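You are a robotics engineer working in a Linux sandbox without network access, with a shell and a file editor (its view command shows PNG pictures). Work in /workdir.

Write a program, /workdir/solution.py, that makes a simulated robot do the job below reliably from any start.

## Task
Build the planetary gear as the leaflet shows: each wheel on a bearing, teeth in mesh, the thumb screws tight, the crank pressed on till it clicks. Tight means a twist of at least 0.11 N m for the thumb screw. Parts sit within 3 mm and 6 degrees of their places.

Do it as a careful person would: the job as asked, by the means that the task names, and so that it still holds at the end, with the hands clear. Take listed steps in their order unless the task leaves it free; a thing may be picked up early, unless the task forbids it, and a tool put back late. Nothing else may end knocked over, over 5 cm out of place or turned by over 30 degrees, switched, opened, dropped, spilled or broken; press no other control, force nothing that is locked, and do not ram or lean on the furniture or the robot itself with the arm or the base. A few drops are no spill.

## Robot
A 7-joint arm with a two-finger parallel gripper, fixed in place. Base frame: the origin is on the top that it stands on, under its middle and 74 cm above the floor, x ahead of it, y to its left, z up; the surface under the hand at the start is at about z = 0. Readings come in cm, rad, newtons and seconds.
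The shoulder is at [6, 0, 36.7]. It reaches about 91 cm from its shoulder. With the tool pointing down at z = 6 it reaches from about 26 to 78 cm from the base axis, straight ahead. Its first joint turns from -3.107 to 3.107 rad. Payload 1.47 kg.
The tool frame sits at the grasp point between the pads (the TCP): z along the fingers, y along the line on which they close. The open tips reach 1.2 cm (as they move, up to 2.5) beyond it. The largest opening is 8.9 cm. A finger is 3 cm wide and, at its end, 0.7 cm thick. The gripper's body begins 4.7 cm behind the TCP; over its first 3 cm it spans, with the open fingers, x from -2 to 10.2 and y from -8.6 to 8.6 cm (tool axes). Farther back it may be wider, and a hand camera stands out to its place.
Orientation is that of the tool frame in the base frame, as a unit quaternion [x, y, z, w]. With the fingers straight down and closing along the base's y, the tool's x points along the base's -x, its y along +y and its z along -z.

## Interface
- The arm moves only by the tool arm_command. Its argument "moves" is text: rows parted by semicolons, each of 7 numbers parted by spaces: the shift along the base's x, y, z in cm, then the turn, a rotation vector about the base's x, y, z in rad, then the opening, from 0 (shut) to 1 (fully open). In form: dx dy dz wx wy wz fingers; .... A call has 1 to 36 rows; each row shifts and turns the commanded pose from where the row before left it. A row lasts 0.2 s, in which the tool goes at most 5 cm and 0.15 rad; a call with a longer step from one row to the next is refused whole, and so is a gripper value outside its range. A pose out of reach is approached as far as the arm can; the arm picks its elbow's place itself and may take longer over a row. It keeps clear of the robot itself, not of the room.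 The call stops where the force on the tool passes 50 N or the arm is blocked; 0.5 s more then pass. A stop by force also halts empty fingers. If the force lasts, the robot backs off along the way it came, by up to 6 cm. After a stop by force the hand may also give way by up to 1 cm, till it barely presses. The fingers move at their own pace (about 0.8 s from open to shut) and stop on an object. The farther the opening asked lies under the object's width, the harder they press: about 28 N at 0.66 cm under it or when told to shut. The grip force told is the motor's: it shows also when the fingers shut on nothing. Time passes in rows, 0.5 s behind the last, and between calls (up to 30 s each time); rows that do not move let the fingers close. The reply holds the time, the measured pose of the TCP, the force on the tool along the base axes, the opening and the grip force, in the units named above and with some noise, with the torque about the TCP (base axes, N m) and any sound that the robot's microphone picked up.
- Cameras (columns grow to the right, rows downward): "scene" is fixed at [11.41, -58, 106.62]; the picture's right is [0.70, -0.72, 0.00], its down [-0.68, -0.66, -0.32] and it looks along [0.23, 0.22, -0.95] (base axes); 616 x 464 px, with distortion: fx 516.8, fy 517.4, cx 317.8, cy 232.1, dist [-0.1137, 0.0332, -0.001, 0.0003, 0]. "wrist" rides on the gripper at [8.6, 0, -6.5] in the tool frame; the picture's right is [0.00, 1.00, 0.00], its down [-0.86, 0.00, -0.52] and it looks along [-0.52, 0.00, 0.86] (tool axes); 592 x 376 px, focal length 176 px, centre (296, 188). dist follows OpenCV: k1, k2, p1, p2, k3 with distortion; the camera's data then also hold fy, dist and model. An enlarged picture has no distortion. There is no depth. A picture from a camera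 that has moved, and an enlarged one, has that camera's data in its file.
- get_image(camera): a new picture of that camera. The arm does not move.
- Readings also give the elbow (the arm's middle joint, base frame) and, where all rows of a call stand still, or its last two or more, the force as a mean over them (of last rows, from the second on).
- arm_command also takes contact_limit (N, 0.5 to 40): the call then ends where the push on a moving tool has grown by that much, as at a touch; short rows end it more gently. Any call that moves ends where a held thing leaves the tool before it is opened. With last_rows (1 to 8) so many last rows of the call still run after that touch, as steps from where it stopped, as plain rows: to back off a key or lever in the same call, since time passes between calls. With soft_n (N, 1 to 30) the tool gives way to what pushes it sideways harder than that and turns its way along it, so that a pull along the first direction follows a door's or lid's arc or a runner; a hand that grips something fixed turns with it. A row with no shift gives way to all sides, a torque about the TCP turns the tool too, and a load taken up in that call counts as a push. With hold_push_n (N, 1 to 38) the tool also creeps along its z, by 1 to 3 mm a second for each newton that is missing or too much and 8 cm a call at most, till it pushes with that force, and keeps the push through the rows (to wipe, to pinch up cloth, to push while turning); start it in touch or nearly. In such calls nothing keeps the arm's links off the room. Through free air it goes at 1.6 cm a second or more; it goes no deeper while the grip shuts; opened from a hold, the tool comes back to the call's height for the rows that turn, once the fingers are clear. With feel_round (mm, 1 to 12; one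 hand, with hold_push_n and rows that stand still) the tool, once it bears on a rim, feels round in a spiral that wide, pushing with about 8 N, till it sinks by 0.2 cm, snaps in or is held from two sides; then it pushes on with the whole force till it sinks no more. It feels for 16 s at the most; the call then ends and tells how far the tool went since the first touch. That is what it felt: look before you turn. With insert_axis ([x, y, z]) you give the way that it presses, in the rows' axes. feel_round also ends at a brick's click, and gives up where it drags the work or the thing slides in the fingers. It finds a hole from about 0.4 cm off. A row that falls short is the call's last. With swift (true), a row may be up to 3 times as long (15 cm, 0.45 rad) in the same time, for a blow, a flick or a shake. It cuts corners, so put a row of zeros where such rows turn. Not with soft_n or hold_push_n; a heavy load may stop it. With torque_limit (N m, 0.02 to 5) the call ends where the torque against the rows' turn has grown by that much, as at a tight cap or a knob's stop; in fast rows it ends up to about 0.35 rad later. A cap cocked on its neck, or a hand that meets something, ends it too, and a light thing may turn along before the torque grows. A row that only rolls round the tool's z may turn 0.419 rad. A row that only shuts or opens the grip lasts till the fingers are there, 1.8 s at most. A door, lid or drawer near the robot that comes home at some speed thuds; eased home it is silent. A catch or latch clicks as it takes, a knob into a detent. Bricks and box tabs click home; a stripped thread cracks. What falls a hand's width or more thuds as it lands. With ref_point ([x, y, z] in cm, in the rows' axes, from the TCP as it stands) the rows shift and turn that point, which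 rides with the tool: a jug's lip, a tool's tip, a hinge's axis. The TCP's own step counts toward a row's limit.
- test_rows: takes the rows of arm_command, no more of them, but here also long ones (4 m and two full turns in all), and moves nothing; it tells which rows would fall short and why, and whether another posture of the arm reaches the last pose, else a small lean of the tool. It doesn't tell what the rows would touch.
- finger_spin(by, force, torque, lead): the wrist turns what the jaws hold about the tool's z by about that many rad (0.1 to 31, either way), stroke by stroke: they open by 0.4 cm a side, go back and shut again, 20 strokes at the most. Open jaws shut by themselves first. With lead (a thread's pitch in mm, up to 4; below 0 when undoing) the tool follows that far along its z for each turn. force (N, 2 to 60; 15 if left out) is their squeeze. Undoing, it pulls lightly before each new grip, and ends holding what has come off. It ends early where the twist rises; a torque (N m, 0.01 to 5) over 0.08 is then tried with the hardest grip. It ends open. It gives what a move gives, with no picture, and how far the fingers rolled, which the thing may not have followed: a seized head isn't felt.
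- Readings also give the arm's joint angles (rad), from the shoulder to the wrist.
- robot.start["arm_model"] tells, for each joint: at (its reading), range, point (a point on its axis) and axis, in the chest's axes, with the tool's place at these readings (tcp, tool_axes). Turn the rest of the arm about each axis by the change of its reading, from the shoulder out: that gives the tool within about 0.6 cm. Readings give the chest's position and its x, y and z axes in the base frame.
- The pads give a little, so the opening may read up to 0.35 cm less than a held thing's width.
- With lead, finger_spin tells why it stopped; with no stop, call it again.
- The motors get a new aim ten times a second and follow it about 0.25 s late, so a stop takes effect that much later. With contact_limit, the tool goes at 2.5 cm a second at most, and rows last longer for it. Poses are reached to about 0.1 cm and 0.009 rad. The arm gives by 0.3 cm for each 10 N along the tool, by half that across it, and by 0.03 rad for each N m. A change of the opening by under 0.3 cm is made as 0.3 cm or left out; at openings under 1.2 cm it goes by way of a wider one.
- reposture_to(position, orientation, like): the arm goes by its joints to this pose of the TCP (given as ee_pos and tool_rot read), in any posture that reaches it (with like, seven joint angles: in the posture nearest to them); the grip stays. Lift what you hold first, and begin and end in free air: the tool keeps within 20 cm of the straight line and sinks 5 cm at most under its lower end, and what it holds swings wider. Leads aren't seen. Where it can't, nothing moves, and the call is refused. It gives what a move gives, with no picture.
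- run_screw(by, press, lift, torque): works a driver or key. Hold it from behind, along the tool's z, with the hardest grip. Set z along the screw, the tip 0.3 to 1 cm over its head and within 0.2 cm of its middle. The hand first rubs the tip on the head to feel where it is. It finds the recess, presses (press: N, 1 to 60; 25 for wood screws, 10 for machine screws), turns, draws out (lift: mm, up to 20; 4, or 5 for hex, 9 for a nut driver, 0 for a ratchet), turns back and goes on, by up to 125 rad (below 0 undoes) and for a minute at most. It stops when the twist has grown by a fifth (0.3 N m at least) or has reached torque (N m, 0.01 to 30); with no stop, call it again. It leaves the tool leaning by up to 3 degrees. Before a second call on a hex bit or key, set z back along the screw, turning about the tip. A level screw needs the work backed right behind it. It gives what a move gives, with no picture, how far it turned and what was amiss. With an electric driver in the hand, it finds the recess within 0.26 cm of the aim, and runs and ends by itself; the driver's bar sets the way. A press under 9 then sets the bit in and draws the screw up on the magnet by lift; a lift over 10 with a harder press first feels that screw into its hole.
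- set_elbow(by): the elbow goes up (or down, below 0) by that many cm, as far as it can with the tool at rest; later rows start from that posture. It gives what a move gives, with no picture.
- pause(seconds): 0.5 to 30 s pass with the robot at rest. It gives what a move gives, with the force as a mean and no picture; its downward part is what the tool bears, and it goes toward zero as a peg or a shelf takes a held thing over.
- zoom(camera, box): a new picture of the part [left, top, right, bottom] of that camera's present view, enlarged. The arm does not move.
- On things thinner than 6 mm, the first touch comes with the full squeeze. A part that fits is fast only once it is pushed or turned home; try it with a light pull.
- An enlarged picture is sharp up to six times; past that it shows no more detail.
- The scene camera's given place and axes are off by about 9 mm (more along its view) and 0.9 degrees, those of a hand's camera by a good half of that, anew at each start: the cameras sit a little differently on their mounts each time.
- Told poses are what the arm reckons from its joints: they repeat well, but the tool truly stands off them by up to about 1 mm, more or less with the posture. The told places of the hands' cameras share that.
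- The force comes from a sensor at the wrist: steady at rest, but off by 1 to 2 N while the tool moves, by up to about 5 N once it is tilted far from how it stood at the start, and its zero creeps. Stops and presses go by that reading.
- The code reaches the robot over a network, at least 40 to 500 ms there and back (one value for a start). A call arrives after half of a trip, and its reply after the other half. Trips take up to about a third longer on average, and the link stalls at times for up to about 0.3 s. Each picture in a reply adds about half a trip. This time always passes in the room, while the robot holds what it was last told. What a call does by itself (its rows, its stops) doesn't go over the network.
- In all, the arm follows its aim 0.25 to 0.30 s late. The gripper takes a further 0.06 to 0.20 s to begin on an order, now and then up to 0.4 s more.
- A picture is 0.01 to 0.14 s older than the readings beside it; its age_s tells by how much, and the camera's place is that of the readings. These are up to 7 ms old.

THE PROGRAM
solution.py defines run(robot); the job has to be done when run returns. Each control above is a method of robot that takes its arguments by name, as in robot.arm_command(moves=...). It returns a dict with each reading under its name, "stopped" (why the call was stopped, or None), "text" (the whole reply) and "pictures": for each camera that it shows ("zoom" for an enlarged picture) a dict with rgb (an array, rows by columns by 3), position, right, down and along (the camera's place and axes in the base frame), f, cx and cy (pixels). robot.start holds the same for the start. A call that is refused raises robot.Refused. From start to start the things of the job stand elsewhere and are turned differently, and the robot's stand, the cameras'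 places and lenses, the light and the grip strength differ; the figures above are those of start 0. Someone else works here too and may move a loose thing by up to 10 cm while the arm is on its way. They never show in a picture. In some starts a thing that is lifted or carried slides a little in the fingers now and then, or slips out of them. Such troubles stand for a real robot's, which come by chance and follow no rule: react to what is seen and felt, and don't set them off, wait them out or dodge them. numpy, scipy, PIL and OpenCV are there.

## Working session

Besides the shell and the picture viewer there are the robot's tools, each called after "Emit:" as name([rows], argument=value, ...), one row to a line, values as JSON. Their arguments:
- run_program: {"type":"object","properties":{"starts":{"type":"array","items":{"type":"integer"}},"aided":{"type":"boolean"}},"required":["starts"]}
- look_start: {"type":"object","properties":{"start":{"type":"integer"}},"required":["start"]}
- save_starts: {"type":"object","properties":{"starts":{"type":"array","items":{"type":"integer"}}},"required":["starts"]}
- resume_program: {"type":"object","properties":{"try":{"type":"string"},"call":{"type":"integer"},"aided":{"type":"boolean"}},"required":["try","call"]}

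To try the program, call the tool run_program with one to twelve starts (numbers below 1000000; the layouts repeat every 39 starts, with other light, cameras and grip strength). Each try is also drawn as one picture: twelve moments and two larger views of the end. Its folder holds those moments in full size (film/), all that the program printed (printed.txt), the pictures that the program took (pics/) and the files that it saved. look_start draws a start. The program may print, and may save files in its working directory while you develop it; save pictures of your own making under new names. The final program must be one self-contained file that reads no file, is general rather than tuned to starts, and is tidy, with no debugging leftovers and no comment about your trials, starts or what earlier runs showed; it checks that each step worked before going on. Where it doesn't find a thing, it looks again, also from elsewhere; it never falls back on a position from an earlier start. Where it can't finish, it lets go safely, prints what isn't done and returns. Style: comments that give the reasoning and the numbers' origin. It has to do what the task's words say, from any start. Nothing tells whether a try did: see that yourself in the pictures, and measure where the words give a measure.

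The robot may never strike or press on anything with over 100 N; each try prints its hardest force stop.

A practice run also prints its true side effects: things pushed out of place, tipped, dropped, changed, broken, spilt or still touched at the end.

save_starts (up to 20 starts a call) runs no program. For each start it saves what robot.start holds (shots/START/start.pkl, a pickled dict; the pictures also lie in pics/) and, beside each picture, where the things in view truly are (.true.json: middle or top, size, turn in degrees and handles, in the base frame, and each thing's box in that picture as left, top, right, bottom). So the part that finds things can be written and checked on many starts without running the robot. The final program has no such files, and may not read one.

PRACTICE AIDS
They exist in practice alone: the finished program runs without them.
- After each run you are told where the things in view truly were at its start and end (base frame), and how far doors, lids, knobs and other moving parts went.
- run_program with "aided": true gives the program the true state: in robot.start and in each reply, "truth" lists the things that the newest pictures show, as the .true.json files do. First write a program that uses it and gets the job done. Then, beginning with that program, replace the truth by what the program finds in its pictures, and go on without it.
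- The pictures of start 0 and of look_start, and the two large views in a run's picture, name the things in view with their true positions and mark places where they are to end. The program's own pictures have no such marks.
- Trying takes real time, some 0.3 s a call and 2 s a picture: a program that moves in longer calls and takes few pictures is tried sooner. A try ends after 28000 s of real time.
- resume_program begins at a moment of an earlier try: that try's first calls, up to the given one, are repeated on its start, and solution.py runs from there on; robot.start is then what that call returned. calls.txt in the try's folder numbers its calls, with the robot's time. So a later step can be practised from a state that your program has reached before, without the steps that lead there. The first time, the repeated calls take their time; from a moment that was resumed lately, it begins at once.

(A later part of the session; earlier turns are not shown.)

```bash
cd /workdir && cat src/47_measure.py src/50_map.py
```

```text
# ---------------------------------------------------------------- measuring a part's pose

LYING = turn(PI / 2 * Y)
SUN_LEAN = 1.83   # of its axis from the vertical, when it has fallen over
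# How a part can rest: turns of its frame, and how many headings of each differ.
TILTS = [turn(polar(0.27, a)) for a in angles(6)]
RESTS = {
    "planet": [T @ turn(a * Z) for T in [np.eye(4)] + TILTS for a in angles(3, PI / 6)]
              + [turn(a * Z) @ LYING @ turn(PI / 12 * Z) for a in angles(8, PI)],
    "sun": [T @ turn(a * Z) for T in [np.eye(4)] + TILTS for a in angles(3, PI / 6)]
           + [turn(a * Z) @ turn(SUN_LEAN * Y) @ turn(PI / 12 * Z) for a in angles(16)],
    "ring": [np.eye(4)],
    "carrier": [turn(a * Z) for a in angles(12, 2 * PI / 3)],
    "spacer": [np.eye(4)] + [turn(a * Z) @ LYING for a in angles(12, PI)],
    "screw": [DOWN] + [turn(a * Z) @ turn(lean * Y) for a in angles(30) for lean in (PI / 2, 1.12)],
    "crank": [turn(a * Z) @ turn(roll * X) for a in angles(30) for roll in (0, PI / 2)],
}


def floors_near(kit, point, margin):
    """The heights of what a thing within `margin` of the point may lie on: table, mat or plate."""
    at = apply(inv(kit), point)
    floors = {0.0: not inside(MAT, at, -margin), MAT_TOP: inside(MAT, at, margin), PLATE_TOP: inside(PLATE, at, margin + 1)}
    return kit[2, 3] + np.array([height for height, there in floors.items() if there])


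def blob(view, kind, point, reach):
    """The mask of the largest patch of a part's colour within `reach` of a point, or None. For the
    crank it holds all of them, as its knob can cut it in two."""
    scale, mask = view.scale(point), (colourfulness(view.rgb, kind) > 0.33) & (1 - view.cover)
    mask = cv2.morphologyEx(cv2.morphologyEx(mask, cv2.MORPH_CLOSE, disc(0.08 * scale)), cv2.MORPH_OPEN, disc(0.09 * scale))
    _, labels = cv2.connectedComponents(mask)
    near = cv2.circle(np.zeros_like(mask), tuple(int(v) for v in view.project(point)), int(reach * scale), 1, -1)
    counts = np.bincount(labels[(near & mask) > 0], minlength=1)
    if counts.max() < 0.3 * scale ** 2:
        return None
    mask = np.isin(labels, counts.nonzero() if kind == "crank" else counts.argmax()).astype(np.uint8)
    contours, _ = cv2.findContours(mask, cv2.RETR_EXTERNAL, cv2.CHAIN_APPROX_SIMPLE)
    return cv2.drawContours(mask, contours, -1, 1, -1) & ~view.cover


def centroid(mask):
    moments = cv2.moments(mask, binaryImage=True)
    return np.array([moments["m10"], moments["m01"]]) / max(moments["m00"], 1) + 0.5


def meeting_point(views, pixels, near):
    """Where the rays through the pixels meet; `near` settles what they leave open."""
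    across = [np.eye(3) - np.outer(ray, ray) for ray in map(View.ray, views, pixels)]
    return np.linalg.solve(sum(across) + 1e-3 * np.eye(3),
                           sum(A @ view.eye for A, view in zip(across, views)) + 1e-3 * near)


def facing(view, T):
    """1 where the view looks straight at the top of a part, -1 at its underside, 0 at its side."""
    return unit(view.eye - T[:3, 3]) @ T[:3, 2]


def seal_curves(view, T):
    return joined([rim(view, T, radius, 0.7 * (facing(view, T) > 0), sign) for radius, sign in zip(SEAL, (-1, 1))])


def part_cues(kind, view):
    whole = SOLIDS[kind] if kind == "crank" else None
    if kind == "bearing":
        cues = [(view, view.light, seal_curves, 0.05)]
    elif kind == "screw":   # it is measured by its knurl instead
        cues = []
    else:
        cues = [(view, colourfulness(view.rgb, kind), lambda v, T: outline(v, T, SHAPES[kind], -1, whole), 0.1)]
    if kind == "crank":
        cues.append((view, view.light, lambda v, T: outline(v, T, KNOB, 1, whole), 0.05))
    return [unhidden(cue, view.cover) for cue in cues]


def unhidden(cue, cover):
    """The cue without the points that a mask of nearer things covers."""
    view, image, curves, least_step = cue
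    cover = cv2.dilate(cover, disc(5))

    def free_curves(view, T):
        found = curves(view, T)
        if not len(found[0]):
            return found
        free = sample(cover, view.project(apply(T, found[0]))[None])[0] == 0
        return [column[free] for column in found]

    return view, image, free_curves, least_step


def refine(cues, T, pivot, spread, reaches):
    """The pose near T that fits the cues, and the share of edges that agree with it.

    spread is how far T may be off along and about the axes of the frame `pivot`."""
    def place(x):
        return pivot @ twist(x) @ inv(pivot) @ T

    coarse = max(1, cues[0][0].scale(T[:3, 3]) / 35)   # the models are no truer than 0.4 mm
    x, share = fit_edges(cues, place, np.zeros(6), np.array(spread, float), coarse * np.array(reaches))
    return place(x), share


def squared_up(kind, cues, T, share, floors):
    """A part that fits about as well standing or lying level does so, on what is under it."""
    axis, middle = T[:3, 2], Thing(kind, T).middle
    standing = abs(axis[2]) > 0.7
    off = swing(axis, Z * np.sign(axis[2]) if standing else unit(axis * [1, 1, 0]))
    span = np.ptp(np.vstack(SHAPES[kind]), axis=0).max()
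    if norm(off) > 0.4 / span or (kind == "crank" and not standing):
        return T
    flat = about(middle, off) @ T
    above = min(Thing(kind, flat).points[:, 2].min() - floors, key=abs)
    if abs(above) < 0.45:   # the arm's own reckoning may be off by a millimetre
        flat = shift(0, 0, np.clip(above, -0.08, 0.08) - above) @ flat
    flat, flat_share = refine(cues, flat, shift(middle), (0.3, 0.3, 0.003, 1e-4, 1e-4, 0.1), (6, 4, 3, 2))
    return flat if flat_share > share - 0.2 else T


def ring_phase(views, T):
    """The ring's pose with a tooth along x: their ridges are light, the gaps between them dark."""
    around = angles(720)
    ridges = apply(T, polar(np.array([[5.45], [5.6]]), around[None] + np.zeros((2, 1)), 1.5))
    total = 0
    for view in views:
        pixels = view.project(ridges)
        blue = sample(view.rgb[..., 2] - view.rgb[..., 0], pixels)
        seen = view.holds(pixels)
        total += ((blue - blue[seen].mean()) * seen * np.exp(36j * around)).sum()
    return T @ turn(np.angle(total) / 36 * Z)


def planet_way_up(views, T):
    """A planet's outline is the same from both faces, but the rim of its pocket shows only on its
    underside, with a step of about 0.3; the top is blank there."""
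    def pocket_shows(view, S):
        points, normals, _ = rim(view, S, PLANET_POCKET, 0, 0)
        step = find_edges(view.light, view.project(apply(S, points)), normals, 3, 0)[1].mean()
        return (min(step, 0.22) - 0.11) * max(-facing(view, S @ shift(0, 0, 0.7)), 0)

    return max(T, T @ about((0, 0, 0.7), PI * X), key=lambda S: sum(pocket_shows(view, S) for view in views))


def knob_side(views, T):
    """A lying crank's green outline is the same from both faces; its knob is where it is dark."""
    def brightness(S):
        masks = [silhouette(view, S, KNOB) for view in views]
        return sum((view.light * mask).sum() / max(mask.sum(), 1) for view, mask in zip(views, masks))

    return T if T[2, 2] > 0.7 else min(T, T @ about((0, 0, 0.635), PI * X), key=brightness)


def bearing_poses(views, near):
    pixels = []
    for view in views:
        box, z = (near[0] - 3, near[0] + 3, near[1] - 3, near[1] + 3), 1.6
        score = seal(view.from_above(view.light, np.eye(4), box, z, 0.04)[0], 25)
        pixels.append(view.project(plane_grid(box, z, 0.04).reshape(-1, 3)[score.argmax()]))
    return [(1.0, shift(meeting_point(views, pixels, near) - 0.7 * Z))]


def tilted_bearing(views, near, kit):
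    """Like measure, for a bearing that leans on something or stands on its rim. The views are
    from all round it, so that some of them show a seal."""
    offsets = plane_grid((-1.5, 1.51, -1.5, 1.51), 0, 0.1).reshape(-1, 3)
    marks = np.vstack([polar(radius, angles(20)) for radius in (0.5, np.mean(SEAL), 1.0)])
    weights, tries = np.repeat([0.5, -1, 0.5], 20) / 20, []
    for floor, tilt, a in itertools.product(floors_near(kit, near, 2.0), (0.35, 0.75, 1.15, 1.5), angles(14)):
        T = shift(*near[:2], floor + 1.1 * np.sin(tilt) + 0.35 * np.cos(tilt)) @ turn(polar(tilt, a)) @ shift(0, 0, -0.35)
        showing, scores = [view for view in views if abs(facing(view, T)) > 0.35], np.zeros(len(offsets))
        for view in showing:
            light = sample(view.light, view.project(apply(T, marks + 0.7 * (facing(view, T) > 0) * Z) + offsets[:, None]))
            scores += light @ weights / (2 * light.std(1) + 0.05) / (len(showing) + 0.5)
        tries.append((scores.max(), shift(offsets[scores.argmax()]) @ T))
    fits = []
    for _, T in sorted(tries, key=first, reverse=True)[:6]:
        cues = [cue for view in views if abs(facing(view, T)) > 0.35 for cue in part_cues("bearing", view)]
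        if len(cues) > 1:
            fits.append(refine(cues, T, shift(T[:3, 3]), (0.3, 0.3, 0.4, 0.25, 0.25, 0.25), (9, 6, 4, 3, 2, 2)))
    return max(fits, key=second, default=(None, 0.0))


def upright_screw(views, near, kit):
    """Like measure, for a screw that stands on its tip: it shows only a blank face with a rim."""
    cues, fits = [unhidden((view, view.light, head_curves, 0.015), view.cover) for view in views], []
    for floor in floors_near(kit, near, 2.0):
        T = shift(*near[:2], floor)
        T = level(T, search_level(cues, T, 1.5))
        T, share = refine(cues, T, shift(T[:3, 3]), (0.1, 0.1, 0.05, 1e-4, 1e-4, 1e-4), (4, 3, 2.3))
        lines = [find_edges(view.light, view.project(apply(T, points)), normals, 3, 0)[1] > 0.03 for view in views
                 for points, normals, _ in (rim(view, T, radius, SCREW_TOP, 0) for radius in (0.25, 0.5, 0.72))]
        fits.append((T, share - 2 * np.mean(lines)))
    return max(fits, key=second)


def rough_poses(kind, views, near):
    """The few poses whose silhouettes cover the part's patches best, each with that share."""
    pieces, zoom = SHAPES[kind], 0.25
    reach = norm(np.ptp(np.vstack(pieces), axis=0)[:2]) / 2.5 + 0.5
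    masks = [blob(view, kind, near, reach) for view in views]
    if any(mask is None for mask in masks):
        return []
    target = meeting_point(views, [centroid(mask) for mask in masks], near)
    masks, covers = ([cv2.resize(mask, None, fx=zoom, fy=zoom, interpolation=cv2.INTER_AREA) for mask in group]
                     for group in (masks, [view.cover for view in views]))

    def drawn(T):
        whole = [silhouette(view, T, pieces, zoom) & ~cover for view, cover in zip(views, covers)]
        if kind == "crank" and T[2, 2] > 0.7:   # its knob hides the end of it
            return [mask & ~silhouette(view, T, KNOB, zoom) for view, mask in zip(views, whole)]
        return whole

    def centred(R):
        T = shift(target - Thing(kind, R, pieces).middle) @ R
        for _ in range(3 if np.any(covers) else 1):
            T = shift(target - meeting_point(views, [centroid(mask) / zoom for mask in drawn(T)], near)) @ T
        return np.mean([(a & b).sum() / max((a | b).sum(), 1) for a, b in zip(drawn(T), masks)]), T

    poses = []
    for best in sorted(map(centred, RESTS[kind]), key=first, reverse=True)[:3]:
        for step in (0.1, 0.1, 0.05, 0.025):
            for way in np.vstack([np.eye(3), -np.eye(3)]):
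                best = max(best, centred(turn(step * way) @ best[1]), key=first)
        poses.append(best)
    return [(covered, knob_side(views, T) if kind == "crank" else T) for covered, T in poses]


class Knurl:
    """Finds a thumb screw by its lines, as its polished steel may be as grey as the mat: the knurl
    runs along the screw, and the thread makes the shank look busy."""

    HEAD = (0, 0, 2.0)

    def __init__(self, views, near):
        self.views, self.fields = views, []
        for view in views:
            dy, dx = np.gradient(view.light)
            blurred = cv2.GaussianBlur(np.dstack([dx * dx - dy * dy, 2 * dx * dy, dx * dx + dy * dy]),
                                       (0, 0), 0.035 * view.scale(near))
            grain = 3 * np.median(blurred[..., 2]) + 3e-5
            steel = (saturation(view.rgb) < 0.4) & (view.cover == 0)
            field = blurred / (blurred[..., 2:] + grain * np.array([1, 1, 6])) * steel[..., None]
            self.fields.append(field.astype(np.float32))

    @staticmethod
    def side_marks(view, T):
        """Groups of points, each with weights for lines along the screw and for any lines."""
        front = heading(apply(inv(T), view.eye) - Knurl.HEAD)
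        round_it = front + np.arcsin(np.linspace(-0.93, 0.93, 14))
        side, head, shank = polar(1, front + PI / 2), np.linspace(1.57, 2.45, 6), np.linspace(0.1, 1.1, 8)
        groups = [(polar(0.95, round_it, z), 1, 0) for z in head]
        groups += [(polar(0.95, round_it, z), -0.8, 0) for z in (1.33, 1.43, 2.59, 2.69)]
        groups += [(np.outer([-r, r], side) + z * Z, -0.8, 0) for r in (1.08, 1.2) for z in head]
        groups += [(np.outer([-0.15, 0, 0.15], side) + z * Z, 0, 1.5) for z in shank]
        groups += [(np.outer([-0.42, 0.42], side) + z * Z, 0, -1.2) for z in shank[:5]]
        return groups + [(np.outer([-0.15, 0, 0.15], side) - 0.2 * Z, 0, -1.2)]

    # Likewise for a screw that stands on its head, with lines round it: the collar's and the tip's
    # rims are smooth, the head's is notched, and the faces between them are blank.
    END_MARKS = [(polar(radius, angles(40), z), lined, busy) for radius, z, lined, busy in (
        (0.2, 0.02, 0.5, 0.5), (0.57, 1.28, 1.6, 0), (0.76, 1.5, 0, -0.9), (SCREW_RIM, 1.5, -0.9, 2.1),
        (1.15, 1.5, 0, -1.7))]

    def pattern(self, view, T):
        """Pixels, with weights for the direction of the lines there and for their presence."""
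        upturned = facing(view, T) < -0.86
        groups = self.END_MARKS if upturned else self.side_marks(view, T)
        points = np.vstack([group[0] for group in groups])
        lined, busy = np.vstack([np.tile(group[1:], (len(group[0]), 1)) for group in groups]).T
        pixels = view.project(apply(T, points))
        way = (view.project(apply(T, points + 0.1 * (np.cross(Z, points) if upturned else Z))) - pixels) @ [1, 1j]
        doubled = -lined * (way / np.maximum(abs(way), 1e-6)) ** 2
        return pixels, np.c_[doubled.real, doubled.imag, busy] / 120

    def scores(self, T, offsets=np.zeros((1, 3))):
        total, head = 0, apply(T, self.HEAD)
        for view, field in zip(self.views, self.fields):
            pixels, expected = self.pattern(view, T)
            moves = view.project(head + offsets) - view.project(head)
            total = total + (sample(field, pixels + moves[:, None]) * expected).sum((1, 2))
        return total / len(self.views)

    def refine(self, T, pivot, spread):
        """Like refine for edges; the grade is about 0.85 for a screw in full view."""
        spread = np.array(spread, float)
        free = spread > 1e-3

        def place(x):
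            six = np.zeros(6)
            six[free] = x * spread[free]
            return pivot @ twist(six) @ inv(pivot) @ T

        x = np.zeros(free.sum())
        for size in (1.0, 0.4):
            x = minimize(lambda x: 0.004 * x @ x - self.scores(place(x))[0], x, method="Nelder-Mead",
                         options=dict(initial_simplex=x + size * np.vstack([np.eye(len(x)), 0 * x]) - 0.2 * size,
                                      xatol=0.03, fatol=5e-4)).x
        return place(x), self.scores(place(x))[0]

    def search(self, near, kit):
        offsets = plane_grid((-1.5, 1.51, -1.5, 1.51), 0, 0.15).reshape(-1, 3)
        tries = []
        for rest in RESTS["screw"]:
            for floor in floors_near(kit, near, 2.0):
                T = shift(*(near - apply(rest, self.HEAD))[:2], floor - Thing("screw", rest).points[:, 2].min()) @ rest
                scores = self.scores(T, offsets)
                T = shift(offsets[scores.argmax()]) @ T
                if floor in floors_near(kit, apply(T, self.HEAD), 0.3):
                    tries.append((scores.max(), T))
        fits = [self.refine(T, shift(apply(T, self.HEAD)), (0.15, 0.15, 0.04, 0, 0, 0.15))
                for _, T in sorted(tries, key=first, reverse=True)[:4]]
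        T, grade = max(fits, key=second, default=(shift(near), 0.0))
        # It may also lie aslant, across an edge.
        aslant, better = self.refine(T, shift(apply(T, self.HEAD)), (0.1, 0.1, 0.2, 0.15, 0.15, 0.05))
        return (aslant, better) if better > grade + 0.06 else (T, grade)

    def busiest(self, near, reach):
        """The point above a patch of the table at which the views agree most on close lines."""
        square = (near[0] - reach, near[0] + reach, near[1] - reach, near[1] + reach)
        grid = np.stack([plane_grid(square, z, 0.2).reshape(-1, 3) for z in np.arange(0.8, 9.5, 0.2)])
        busy = 0
        for view, field in zip(self.views, self.fields):
            pixels = view.project(grid)
            lines = norm(cv2.GaussianBlur(field[..., :2], (0, 0), 0.35 * view.scale(near)), axis=-1)
            busy = busy + sample(lines, pixels) * view.holds(pixels)
        return grid.reshape(-1, 3)[busy.argmax()]

    def search_askew(self, near):
        """Like search, in views from all round, for a screw at any slant and height."""
        head, tries = self.busiest(near, 2.5), []
        offsets = np.vstack([plane_grid((-0.6, 0.61, -0.6, 0.61), z, 0.2).reshape(-1, 3) for z in np.arange(-0.6, 0.61, 0.2)])
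        for tilt in np.linspace(0, PI, 9):
            for a in angles(1 + int(15 * np.sin(tilt))):
                T = shift(head) @ turn(polar(tilt, a)) @ shift(-np.array(self.HEAD))
                scores = self.scores(T, offsets)
                tries.append((scores.max(), shift(offsets[scores.argmax()]) @ T))
        fits = [self.refine(T, T @ shift(self.HEAD), (0.12, 0.12, 0.12, 0.15, 0.15, 0))
                for _, T in sorted(tries, key=first, reverse=True)[:4]]
        T, grade = max(fits, key=second)
        return T, 1.35 * grade   # some of the views show it end on or hidden


def measure(kind, views, near, kit):
    """The pose of the part of that kind near a point, and a grade up to 1 for how well it fits."""
    if kind == "screw":
        return max(Knurl(views, near).search(near, kit), upright_screw(views, near, kit), key=second)
    cues = [cue for view in views for cue in part_cues(kind, view)]
    fits = []
    for covered, T in bearing_poses(views, near) if kind == "bearing" else rough_poses(kind, views, near):
        T, share = refine(cues, T, shift(Thing(kind, T).middle), (0.3, 0.3, 0.4, 0.15, 0.15, 0.15), (9, 6, 4, 3, 2, 2))
        fits.append(((covered + share) / 2, share, T))
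    if not fits:
        return None, 0.0
    grade, share, T = max(fits, key=first)
    T = squared_up(kind, cues, T, share, floors_near(kit, near, 2.0))
    if kind == "spacer" and T[2, 2] < -0.7:   # its ends are alike
        T = T @ about((0, 0, 1.105), PI * X)
    if kind in ("ring", "planet"):
        T = (ring_phase if kind == "ring" else planet_way_up)(views, T)
    return T, grade


# ---------------------------------------------------------------- what stands in the way

POST = cylinder(5, 0, 90, (-10, 15))
COLUMN = cylinder(7.5, 0, 42, (6, 0))
LEAFLET_SLOPE, LEAFLET_TOP = 1.25, 25.0        # they lean back by about 45 degrees


class Heights:
    """The top of whatever stands on each square millimetre of the table.

    The hand comes from above, so a pose that is clear of this map can be reached and left
    straight up."""

    BOX, CELL = (-85, 60, -50, 60), 0.1
    AROUND = np.vstack([polar(1, angles(8)), np.zeros((1, 3))])

    def __init__(self, kit, leaflet_foot):
        """leaflet_foot(x) is the y in the kit frame at which the leaflets meet the table."""
        self.kit, self.to_kit = kit, inv(kit)
        self.costs = {}   # of tool poses already weighed against this map
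        x, y = (np.arange(a, b, self.CELL) for a, b in (self.BOX[:2], self.BOX[2:]))
        ramp = (y[:, None] - leaflet_foot(x)[None, :]) * LEAFLET_SLOPE
        self.grid = np.clip(ramp, 0, LEAFLET_TOP).astype(np.float32)
        self.add(np.eye(4), [box_points(*STAND, 50), POST, COLUMN])
        self.add(kit, [block(MAT, 0, MAT_TOP), block(RACK, 0, 1.15)]
                 + [cylinder(RACK_BOSS, 0, RACK_TOP, at) for at in RACK_SOCKETS]
                 + PEGS)

    def cells(self, points):
        return (apply(self.to_kit, points)[..., :2] - self.BOX[::2]) / self.CELL

    def add(self, T, pieces):
        for piece in pieces:
            points = apply(T, piece)
            hull = cv2.convexHull(np.round(self.cells(points)).astype(np.int32))
            x0, y0 = np.maximum(hull.min((0, 1)), 0)
            x1, y1 = hull.max((0, 1)) + 1
            window = self.grid[y0:max(y1, 0), x0:max(x1, 0)]
            if window.size:
                layer = np.zeros_like(window)
                cv2.fillConvexPoly(layer, hull - (x0, y0), float((points[:, 2] - self.kit[2, 3]).max()))
                np.maximum(window, layer, out=window)

    def clear(self, point, radius):
        cv2.circle(self.grid, tuple(int(round(v)) for v in self.cells(point)), int(radius / self.CELL), 0, -1)

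    def copy(self):
        other = object.__new__(Heights)
        other.__dict__.update(self.__dict__, grid=self.grid.copy(), costs={})
        return other

    def gap(self, points, margin):
        """How far the points are above everything within `margin` sideways of them."""
        cells = np.round(self.cells(points[:, None] + margin * self.AROUND)).astype(int)
        x, y = (np.clip(cells[..., i], 0, self.grid.shape[1 - i] - 1) for i in (0, 1))
        return (points[:, 2] - self.kit[2, 3] - self.grid[y, x].max(1)).min()

    def room(self, T, openings):
        """The widest of a few sideways margins that the fingers have at T; 0 if they have none."""
        fingers, body = (apply(T, np.vstack(p)) for p in zip(*(hand_points(round(o, 1)) for o in openings)))
        for margin in (1.0, 0.5, 0.25, 0.12):
            if self.gap(fingers, margin) > -0.02 and self.gap(body, 0.6 + margin) > 0.6 + margin:
                return margin
        return 0.0

    def lets_pass(self, T, points):
        return self.gap(apply(T, points), 1.2) > 1.2

    def free_spots(self, radius):
        """Places on the mat with nothing but bare mat within the radius, and how much more."""
        bare = cv2.distanceTransform((abs(self.grid - MAT_TOP) < 0.01).astype(np.uint8), cv2.DIST_L2, 5) * self.CELL
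        spots = apply(self.kit, plane_grid(MAT, MAT_TOP, 2.0).reshape(-1, 3))
        x, y = np.round(self.cells(spots)).astype(int).T
        return spots[bare[y, x] > radius], bare[y, x][bare[y, x] > radius] - radius
```

```bash
cd /workdir && cat src/55_grasps.py src/60_job.py
```

```text
# ---------------------------------------------------------------- grasps

# pose: of the tool, in the part's frame; up: the way in, likewise; fitting: the part can be put
# in its place with this grasp.
Grasp = collections.namedtuple("Grasp", "pose width up cost fitting")

# For a standing part: where the finger tips go, the heading of the closing axis, the width and
# a cost. Wheels are taken between two teeth, so that each pad bears on two and squares them;
# the ring by its wall, with the inner pad on the teeth 15 degrees to either side.
STANDING = {
    "bearing": [((0, 0, 0.1), a, 2.2, 0) for a in angles(24)],
    "planet": [((0, 0, z), a + PI / 12, 4.06, 2 * z - 0.3) for a in angles(12) for z in (0.15, 0.55)],
    "sun": [((0, 0, 3.0), a, 2.0, 0) for a in angles(24)],
    "ring": [(polar(5.74, a, z), a + flip, 1.62, z - 0.45) for a in angles(18) + PI / 36
             for flip in (0, PI) for z in (0.45, 0.85)],
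    "spacer": [((0, 0, z), a, 1.3, 2 * z - 1.9) for a in angles(24) for z in (0.95, 1.35)],
    "carrier": [(polar(r, a, 0.1), a + side, 2.0, 2 * (r - 3.3)) for a in angles(3)
                for side in (PI / 2, -PI / 2) for r in (3.3, 3.9)],
    "screw": [((0, 0, 1.7), a, 1.9, 0) for a in angles(24)],
    "crank": [((0, 0, 0.12), side, 2.55, 0) for side in (PI / 2, -PI / 2)],
}
# For a lying part: points on the axis of its round stretch, and its width there.
ON_ITS_SIDE = {
    "bearing": ([(0, 0, 0.35)], 2.2),
    "planet": ([(0, 0, 0.7), (0, 0, 1.4)], 4.06),
    "sun": ([(0, 0, 3.4), (0, 0, 4.4)], 2.0),
    "spacer": ([(0, 0, z) for z in (1.1, 1.5, 0.7, 1.85, 0.35)], 1.3),
    "screw": ([(0, 0, z) for z in (2.0, 2.35, 1.65)], 1.9),
    "crank": ([(4.95, 0, z) for z in (3.0, 3.5)], 1.52),
}
# Where that will not do, it is moved first, taken by its ends: points between them, the width,
# and how far past those points the tips may go. A screw's tip would slip off the pad's edge.
BY_ITS_ENDS = {
    "bearing": ([(0, 0, 0.35)], 0.7, (0.45, 0.1)),
    "planet": ([(0, 0, 0.7)], 1.4, (0.45, 0.1)),
    "spacer": ([(0, 0, 1.1)], 2.21, (0.45, 0.1)),
    "screw": ([(0, 0, 1.26)], 2.52, (0.6, 0.4)),
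    "crank": ([(x, 0, 0.635) for x in (2.4, 1.2, 0)], 1.27, (0.45, 0.1)),
}


def pinch(low, up, closing, width, lean, slide=0.0):
    """The tool leaning about its closing axis, with the lowest of its pads at `low`."""
    along = apply(turn(lean * closing), -up)
    R = np.eye(4)
    R[:3, :3] = np.stack([np.cross(closing, along), closing, along], 1)
    corner = PAD_HALF - PAD_CORNER
    x = -np.sign(R[:3, 0] @ up) * corner * min(1, abs(lean) / 0.35) + slide
    rise = PAD_CORNER + (corner - abs(x)) * abs(np.sin(lean))
    return shift(low + rise * up) @ R @ shift(-x, 0, PAD_CORNER - tip_reach(width))


@functools.lru_cache(maxsize=None)
def faces_of(kind):
    return [ConvexHull(piece).equations for piece in SOLIDS[kind]]


def fouls(kind, grasp):
    """Whether the hand, a little open, would be in the part itself at the grasp or just above it."""
    points = apply(grasp.pose, np.vstack(hand_points(round(grasp.width + 0.6, 1))))
    points = points[norm(points, axis=1) < 8]
    points = np.vstack([points, points + 0.7 * grasp.up])
    return any(((points @ faces[:, :3].T + faces[:, 3]).max(1, initial=-1) < 0).any() for faces in faces_of(kind))


def grasps_of(thing):
    """The plain ways to take a part as it lies, the plainest first."""
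    up = thing.pose[2, :3]
    if abs(up[2]) > 0.7:
        return standing_grasps(thing.kind, np.sign(up[2]))
    return lying_grasps(thing.kind, round(heading(up), 3)) if thing.kind in ON_ITS_SIDE else []


def usable(kind, grasps):
    return sorted((grasp for grasp in grasps if not fouls(kind, grasp)), key=lambda grasp: grasp.cost)


@functools.lru_cache(maxsize=None)
def standing_grasps(kind, way_up):
    up, top, found = way_up * Z, np.vstack(SHAPES[kind])[:, 2].max(), []
    fitting_lean = -0.55 if kind == "screw" else 0   # the camera has to see a screw from the side
    for low, angle, width, cost in STANDING[kind]:
        low = np.array(low) if way_up > 0 else np.r_[low[:2], top - 0.12]
        leans = [(0, 0.8), (0.2, 0), (0.35, 0), (0.55, 0), (0.8, 0), (0.8, 0.7)]
        for lean, slide in [(0, 0), *leans, *-np.array(leans)]:
            found.append(Grasp(pinch(low, up, polar(1, angle), width, lean, slide), width, up,
                               cost + 3 * abs(lean) + abs(slide), lean == fitting_lean and way_up > 0))
    return usable(kind, found)


@functools.lru_cache(maxsize=None)
def edge_grasps(kind, way_up):
    """For a standing part that is hemmed in: high up on it, with no more than an edge of the pads."""
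    up, top, found = way_up * Z, np.vstack(SHAPES[kind])[:, 2].max(), []
    leans = [(0, 0.6), (0, 1.2), (0.15, -0.6), (0.35, 0.2), (0.6, 0), (0.9, 0)]
    turns = (0, PI / 24) if kind in ("bearing", "spacer", "screw") else (0,)
    for (low, angle, width, cost), more in itertools.product(STANDING[kind], turns):
        low = np.array(low) + 0.22 * Z if way_up > 0 else np.r_[low[:2], top - 0.35]
        for lean, slide in [(0, 0), *leans, *-np.array(leans)]:
            found.append(Grasp(pinch(low, up, polar(1, angle + more), width, lean, slide), width, up,
                               cost + abs(lean) + abs(slide), False))
    return usable(kind, found)


@functools.lru_cache(maxsize=None)
def lying_grasps(kind, roll_angle):
    up, (points, width), found = polar(1, roll_angle), ON_ITS_SIDE[kind], []
    for (order, point), side, lean, spare in itertools.product(
            enumerate(points), (1, -1), rad([0, 15, -15, 30, -30, 38, -38, 45, -45, 52, -52, 60, -60]), (0.14, 0.35)):
        pose = pinch(np.array(point) - min(width / 2 - spare, 1.0) * up, up, side * np.cross(Z, up), width, lean)
        # A screw cannot stand, so it goes straight to its pin: taken aslant over its head, with the
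        # camera seeing it from the side.
        fitting = kind == "screw" and pose[2, 2] < -0.7 and pose[:3, 0] @ up > 0 and point[2] > 1.9
        found.append(Grasp(pose, width, up, 0.2 * order + abs(abs(lean) - 0.85 * fitting) + 0.5 * fitting + 4 * spare, fitting))
    return usable(kind, found)


def awkward_grasps(thing):
    """For a part that lies beside the mat's edge or at the end of the arm's reach: the tips go
    barely past its widest, and the hand may lean round its axis or be a little askew to it."""
    kind, vertical, found = thing.kind, thing.pose[2, :3], []
    if abs(vertical[2]) > 0.7:
        return edge_grasps(kind, np.sign(vertical[2]))
    if kind not in ON_ITS_SIDE:
        return []
    points, width = ON_ITS_SIDE[kind]
    leans = [(0, 0.5), (0, 1.0), (0.22, 0), (0.22, 0.9), (0.45, 0), (0.45, 0.5), (0.7, 0)]
    for side, roll, askew, (lean, slide), depth in itertools.product(
            (1, -1), (0, 0.2, -0.2, 0.4, -0.4), (0, 0.3, -0.3), [(0, 0), *leans, *-np.array(leans)], (0.3, 0.1)):
        up = polar(1, heading(vertical) + roll)
        closing, span = apply(turn(askew * up), side * np.cross(Z, up)), width + 0.6 * abs(askew)
        cost = 1.2 + abs(roll) + 4 * abs(askew) + 0.6 * abs(lean) + 0.3 * abs(slide) - 4 * depth
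        found.append(Grasp(pinch(points[0] - depth * up, up, closing, span, lean, slide), span, up, cost, False))
    up, (ends, length, depths) = polar(1, heading(vertical)), BY_ITS_ENDS.get(kind, ([], 0, []))
    for point, side, lean, depth in itertools.product(ends, (1, -1), (0, 0.3, -0.3, 0.55, -0.55), depths):
        if abs(vertical[2]) < 0.2:
            found.append(Grasp(pinch(point - depth * up, up, side * Z, length, lean), length, up,
                               1 + abs(lean) - 2 * depth + (kind == "screw"), False))
    return usable(kind, found)


def resting(kind, up, spot, yaw):
    """The pose of a part that lies on a spot with its own direction `up` upwards."""
    if kind == "sun" and abs(up[2]) < 0.7:   # its shaft sinks till the end of it bears
        up = polar(np.sin(SUN_LEAN), heading(up), np.cos(SUN_LEAN))
    R = turn(yaw * Z) @ (DOWN if up[2] < -0.99 else turn(swing(up, Z)))
    points = Thing(kind, R).points
    middle = (points.min(0) + points.max(0)) / 2
    return shift(spot - np.r_[middle[:2], points[:, 2].min()]) @ R


# ---------------------------------------------------------------- getting about and looking

class Workplace:
    """The arm at the table: knows the kit's frame and the obstacles, travels and takes views."""

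    def __init__(self, robot):
        self.robot = robot
        self.arm = Arm(robot)
        self.kit = self.fixed = self.maps = None
        self.base = None     # the kit frame as the base plate has it: the plate lies loose on the mat
        self.things = []     # every loose thing seen, as Thing
        self.built = [Thing("base", np.eye(4))]   # the parts in their places, in the plate's frame
        self.refuted = []    # kinds and places of patches that proved to be no such part
        self.held = None     # the part in the hand, as Thing with its pose in the tool frame

    def set_kit(self, kit, leaflet_foot=lambda x: np.full(len(x), LEAFLET_FOOT[0])):
        self.kit = self.base = kit
        self.fixed = Heights(kit, leaflet_foot)

    def heights(self, without=None):
        heights = self.fixed.copy()
        for frame, things in ((np.eye(4), self.things), (self.base, self.built)):
            for thing in things:
                if thing is not without:
                    heights.add(frame @ thing.pose, thing.solid)
        return heights

    def posture(self, T, heights):
        """Joint angles for T with the forearm clear of the room, or None."""
        q = self.arm.kin.inverse(T)
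        if q is None or heights.gap(self.arm.kin.link_points(q), 1.0) < 1.5:
            return None
        return q

    def bulk(self):
        """Points on the hand and on what it holds, in the tool frame."""
        load = [self.held.points[::5]] if self.held else []
        return np.vstack([*hand_points(round(self.arm.opening, 1)), *load])

    def rearmost(self, T, bulk):
        return apply(inv(self.kit) @ T, bulk)[:, 1].max()

    def way_to(self, goal, q, bulk):
        """Poses from here to the goal as the joints would go to q, and how many of them only roll.

        Rows that roll far get shared out among the wrist's joints, which twists the arm."""
        arm = self.arm
        start, q0 = arm.pose, arm.joints
        roll = q[6] - q0[6] if abs(q[6] - q0[6]) > 2.2 else 0
        rolled = [start @ turn(a * Z) for a in np.linspace(0, roll, 1 + int(abs(roll) / 0.3))]
        start, q0 = rolled[-1], q0 + roll * np.eye(7)[6]
        shares = np.linspace(0, 1, 2 + int(max(norm(goal[:3, 3] - start[:3, 3]) / 4, abs(q - q0).max() / 0.13)))
        way = [arm.kin.forward(q0 + s * (q - q0))[0] for s in shares]
        off = start[:3, 3] - way[0][:3, 3], goal[:3, 3] - way[-1][:3, 3]
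        rear = max(REAR, self.rearmost(start, bulk), self.rearmost(goal, bulk))
        for s, T in zip(shares, way):   # the joint model is 0.6 cm off: bend the way to its ends
            T[:3, 3] += (1 - s) * off[0] + s * off[1]
            T[2, 3] = (1 - s) * start[2, 3] + s * goal[2, 3]
            T[:3, 3] -= max(self.rearmost(T, bulk) - rear, 0) * self.kit[:3, 1]
        return rolled + way[1:-1] + [goal], len(rolled) - 1

    def travel(self, goal):
        """Up as far as the way needs, across, and down to the goal."""
        arm, heights, bulk = self.arm, self.heights(), self.bulk()
        q = arm.kin.inverse(goal)
        if q is None:
            raise Trouble("a pose is out of reach")
        way, rolls = self.way_to(goal, q, bulk)
        # Any loose thing may have been moved into the way, so the hand crosses above them all.
        loose = max([thing.points[:, 2].max() for thing in self.things], default=PATCHES["sun"][1]) + 0.7
        for floor in np.arange(min(arm.position[2], goal[2, 3]), 55, 1.0):
            raised = [shift(0, 0, max(0, floor - T[2, 3])) @ T for T in way]
            if all(apply(T, bulk)[:, 2].min() > loose and heights.lets_pass(T, bulk) for T in raised):
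                break
        else:
            raise Trouble("no free way for the hand")
        if rolls:
            if floor > arm.position[2]:
                arm.move(raised[0], 4.5)
            if arm.reposture(raised[rolls], np.r_[arm.joints[:6], q[6]]):
                raised = raised[rolls:]
        stopped = arm.follow(raised if raised[0][2, 3] > arm.position[2] + 0.2 else raised[1:])
        if stopped:
            raise Trouble(f"the way was cut short: {stopped}")
        above = arm.kin.inverse(raised[-1])
        if (norm(arm.position - raised[-1][:3, 3]) > 0.5 or norm(rotvec(goal @ inv(arm.pose))) > 0.04
                or abs(arm.joints - (q if above is None else above)).max() > 0.7):
            self.right_posture(raised[-1], q, heights)
        if norm(arm.position - goal[:3, 3]) > 0.25 and arm.probe(goal, 8):
            arm.move(raised[-1])
            raise Trouble("the hand met something on its way down")

    def right_posture(self, T, q, heights):
        """Sets a drifted elbow or wrist right, above T: told poses repeat only in like postures, and a
        low elbow could strike something. Where the arm finds no way at once, it goes in stages."""
        arm = self.arm
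        for rise, stages in ((5, 1), (12, 1), (12, 5), (20, 5)):
            high = shift(0, 0, rise) @ T
            arm.move(shift(0, 0, high[2, 3] - arm.position[2]) @ arm.pose, 4.5)
            aim = arm.kin.inverse(high)
            postures = np.linspace(arm.joints, q if aim is None else aim, stages + 1)[1:]
            poses = [arm.kin.forward(between)[0] for between in postures[:-1]] + [high]
            if (all(heights.lets_pass(shift(0, 0, -3) @ P, self.bulk()) for P in poses)
                    and all(map(arm.reposture, poses, postures))):
                break
        arm.move(shift(0, 0, arm.position[2] - T[2, 3]) @ T)
        arm.move(T)

    def view_from(self, eyes, points):
        """Brings the camera to one of the eyes, the first if it is no harder to reach, with the
        points in sight above the fingers. Tells whether one would do."""
        arm, heights, bulk, options = self.arm, self.heights(), self.bulk(), []
        for order, eye in enumerate(eyes):
            bearing = heading(eye - arm.kin.shoulder)
            now = -wrap(heading(arm.pose[:3, 1]) + PI / 2 - bearing)   # about the last joint's angle
            options += [(order + abs(roll - now) + max(0, abs(roll) - 2) + 6 * abs(lean), eye, bearing, roll, lean)
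                        for roll in np.r_[now, np.arange(-2.75, 2.8, 0.25)] for lean in (0, 0.25, -0.25, 0.5)]
        for _, eye, bearing, roll, lean in sorted(options, key=first):
            T = turn(bearing * Z) @ turn(-lean * Y) @ turn((PI - roll) * Z) @ DOWN
            T[:3, 3] = eye - T[:3, :3] @ CAMERA[:3, 3]
            view = arm.camera(T)
            pixels = view.project(points)
            if (view.holds(pixels, 6).all() and pixels[:, 1].max() < view.centre[1] + 25
                    and self.rearmost(T, bulk) < REAR and heights.lets_pass(T, bulk)
                    and self.posture(T, heights) is not None):
                self.travel(T)
                return True
        return False

    def find_kit(self):
        """Wide pictures tell roughly where the kit is, and closer looks confirm it. Failing that,
        the hand goes high up for new pictures, straight on and to either side."""
        arm, pictures = self.arm, self.robot.start["pictures"].values()
        bearing = heading(arm.position - arm.kin.shoulder)
        for aside in (0, 0.7, -0.7, 1.4, -1.4, 0):
            frames = [found for picture in pictures for found in rough_kit_frames(View(picture))]
            for _, frame in sorted(frames, key=first, reverse=True)[:2]:
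                self.set_kit(frame)
                try:
                    self.centre_on_base()
                    return self.calibrate()
                except Trouble as trouble:
                    print(f"base plate: {trouble}")
            arm.lift(max(0.5, 36 - arm.position[2]), 4.5)
            self.travel(shift(arm.kin.shoulder + polar(42, bearing + aside, 8)) @ turn((bearing + aside + PI) * Z) @ DOWN)
            pictures = [self.robot.get_image(camera=name)["pictures"][name] for name in ("scene", "wrist")]
        raise Trouble("the base plate was not found")

    def centre_on_base(self):
        around = apply(self.kit, polar(11, angles(12), TRACK_TOP))
        # From this height the fingers clear the leaflets, even if the kit is not where it seems.
        if not self.view_from([apply(self.kit, (x, -3, LEAFLET_TOP + 11)) for x in (6, 0, -6)], around):
            raise Trouble("its likely place is out of sight")
        view = self.arm.look(around)
        # The camera's told place may be 2 cm off along its view, which changes the track's size.
        kit, share = max((find_track(view, self.kit, z) for z in (0, -1.5, 1.5)), key=second)
        if share < 0.5:
            raise Trouble("its track is not at the likely place")
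        self.set_kit(kit)

    def calibrate(self):
        """Fits the camera's seat on the hand, and the kit's pose, to views of the base plate.

        Views with the wrist rolled fix the seat sideways, leaning ones fix it along the fingers,
        and views with the plate off to one side tell the camera's roll from the kit's."""
        arm, views, biases = self.arm, [], []
        centre = apply(self.kit, (0, 0, 4.0))
        bearing = heading(centre - arm.kin.shoulder)
        around = apply(self.kit, np.vstack([polar(7.4, angles(12), TRACK_TOP), PINS + PIN_TOP * Z]))
        for roll, lean, aside, distance in ((0, 0.45, 0, 10), (0, 0, 7, 10), (0, 0, -7, 10), (0, -0.3, 0, 12),
                                            (1.1, 0, 5, 9), (2.2, 0, -3, 10), (-1.1, 0, -5, 9), (-2.2, 0, 3, 10)):
            T = (shift(centre) @ turn((bearing + PI - roll) * Z) @ DOWN @ turn(lean * Y)
                 @ shift(-1, aside, -distance))
            self.travel(T)
            arm.rest()
            views.append(arm.look(around))
            tool, told = views[-1].told @ inv(CAMERA), told_pose(arm.reply)
            biases.append(np.r_[tool[:3, 3] - told[:3, 3], rotvec(tool @ inv(told))])
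        arm.bias = np.mean(biases, 0)
        share, mount, kit = fit_camera(views, self.kit)
        if share < 0.6:
            raise Trouble("the hand camera could not be calibrated on it")
        grey = np.median(np.vstack([v.picture["rgb"][::4, ::4].reshape(-1, 3) for v in views]), 0)
        arm.gains = grey.mean() / grey   # mat and plate fill these pictures, and both are grey
        arm.mount = mount
        self.set_kit(kit)
        self.maps = Survey(kit)

    def picture_of(self, points, height, aside=np.zeros(3)):
        """An enlarged picture of the points from about `height` above them, or None."""
        middle = points.mean(0) + aside
        inward = unit((self.arm.kin.shoulder - middle) * [1, 1, 0])
        eyes = [middle + (height + up) * Z + back * inward
                for up, back in ((0, 0), (0, -4), (0, 4), (5, 0), (5, -7), (5, 7), (10, 0), (5, 14), (10, 24))]
        return self.arm.look(points) if self.view_from(eyes, points) else None

    def picture_beside(self, points):
        """A second picture from 7 cm aside, which gives the depth, or None."""
        eye, (x, y) = self.arm.camera().eye, self.arm.pose[:3, :2].T
        x = unit(x * [1, 1, 0])
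        eyes = [eye + 7 * way + up * Z for up in (0, 5) for way in (x, y, -y, -x)]
        return self.arm.look(points) if self.view_from(eyes, points) else None

    def survey(self, tiles, aside=np.zeros(3)):
        """Looks over the tiles, and takes what is in them for patches yet to be measured."""
        self.arm.grip(FULL_OPENING)
        for tile in tiles:
            view = self.picture_of(apply(self.kit, block(tile, 0, 2)), 27, aside)
            if view:
                self.maps.add(tile, view, self.base, self.built[1:])

        def seen(thing):
            return any(inside(tile, apply(inv(self.kit), thing.middle)) for tile in tiles)

        patches = [patch for patch in self.maps.things() if seen(patch)]
        for patch in patches:
            for kind, point in self.refuted:
                patch.merit *= 0.25 if kind == patch.kind and norm((patch.middle - point)[:2]) < 1.5 else 1
        self.things = [thing for thing in self.things if not seen(thing)] + patches
        note("survey", tiles, patches)

    def survey_round(self, point, radius):
        at = apply(inv(self.kit), point)
        self.survey([tile for tile in TILES if inside(tile, at, radius)])

    def cover_alike(self, view, kind, near):
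        """Covers the built parts in a view that could be taken for a loose one of that kind."""
        for part in self.built:
            if part.kind in ALIKE.get(kind, {kind}) and inside(PLATE, apply(inv(self.base), near), 5):
                mask = silhouette(view, self.base @ part.pose, part.solid)
                view.cover |= cv2.dilate(mask, disc(0.15 * view.scale(near)))

    def views_round(self, kind, near, radius, height):
        """Pictures of a place from all round it, 40 degrees aslant, for a part of that kind."""
        around = near + np.vstack([polar(radius, angles(8)), [2 * Z]])
        views = list(filter(None, (self.picture_of(around, height, polar(0.8 * height, a)) for a in angles(5))))
        for view in views:
            self.cover_alike(view, kind, near)
        return views

    def examine(self, thing, thorough=False):
        """Measures a thing in two close views; a steel part that does not show well from above is
        looked at from all round if need be. Tells whether it is the part it was taken for."""
        size = np.ptp(np.vstack(SOLIDS[thing.kind]), axis=0)
        radius = max(*size[:2], 0.6 * size[2], 2.4) / 2 + (2.2 if thing.kind == "crank" else 1.2)
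        near = thing.middle if thing.measured else np.r_[thing.middle[:2], floors_near(self.kit, thing.middle, 0).max() + 0.8]
        around = near + np.vstack([polar(radius, angles(8)), [0.7 * size[2] * Z]])
        self.arm.grip(FULL_OPENING)
        views = [self.picture_of(around, max(15, 11 + 1.5 * radius))]
        views += [views[0] and self.picture_beside(around)]
        for view in filter(None, views):
            self.cover_alike(view, thing.kind, near)
        pose, grade = measure(thing.kind, views, near, self.kit) if all(views) else (None, 0)
        if thing.kind == "bearing" and grade < 0.74:
            views = self.views_round("bearing", near, radius, 12)
            pose, grade = tilted_bearing(views, near, self.kit)
        if thing.kind == "screw" and grade < 0.62 and thorough:
            views = self.views_round("screw", near + Z, 3.2, 13)
            pose, grade = Knurl(views, near).search_askew(near) if len(views) > 2 else (None, 0)
        note("examine", thing.kind, grade, pose, thing, views)
        # True parts grade 0.75 or more; a doubtful patch has to do as well.
        thing.measured = grade > (0.62 if thing.merit > 0.3 else 0.74) and not any(
            part.kind == thing.kind and norm((self.base @ part.pose - pose)[:3, 3]) < 1 for part in self.built)
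        if not thing.measured:
            thing.merit = 0
            self.refuted.append((thing.kind, near))
            return False
        thing.pose, thing.solid, thing.merit = pose, SOLIDS[thing.kind], 1.0

        def stands_for_it(other):
            if other.kind == thing.kind:
                return norm((other.middle - thing.middle)[:2]) < 0.4 * size[:2].max()
            return not other.measured and thing.kind != "ring" and thing.distance(other.middle) < 0.3

        self.things = [other for other in self.things if other is thing or not stands_for_it(other)]
        return True
```

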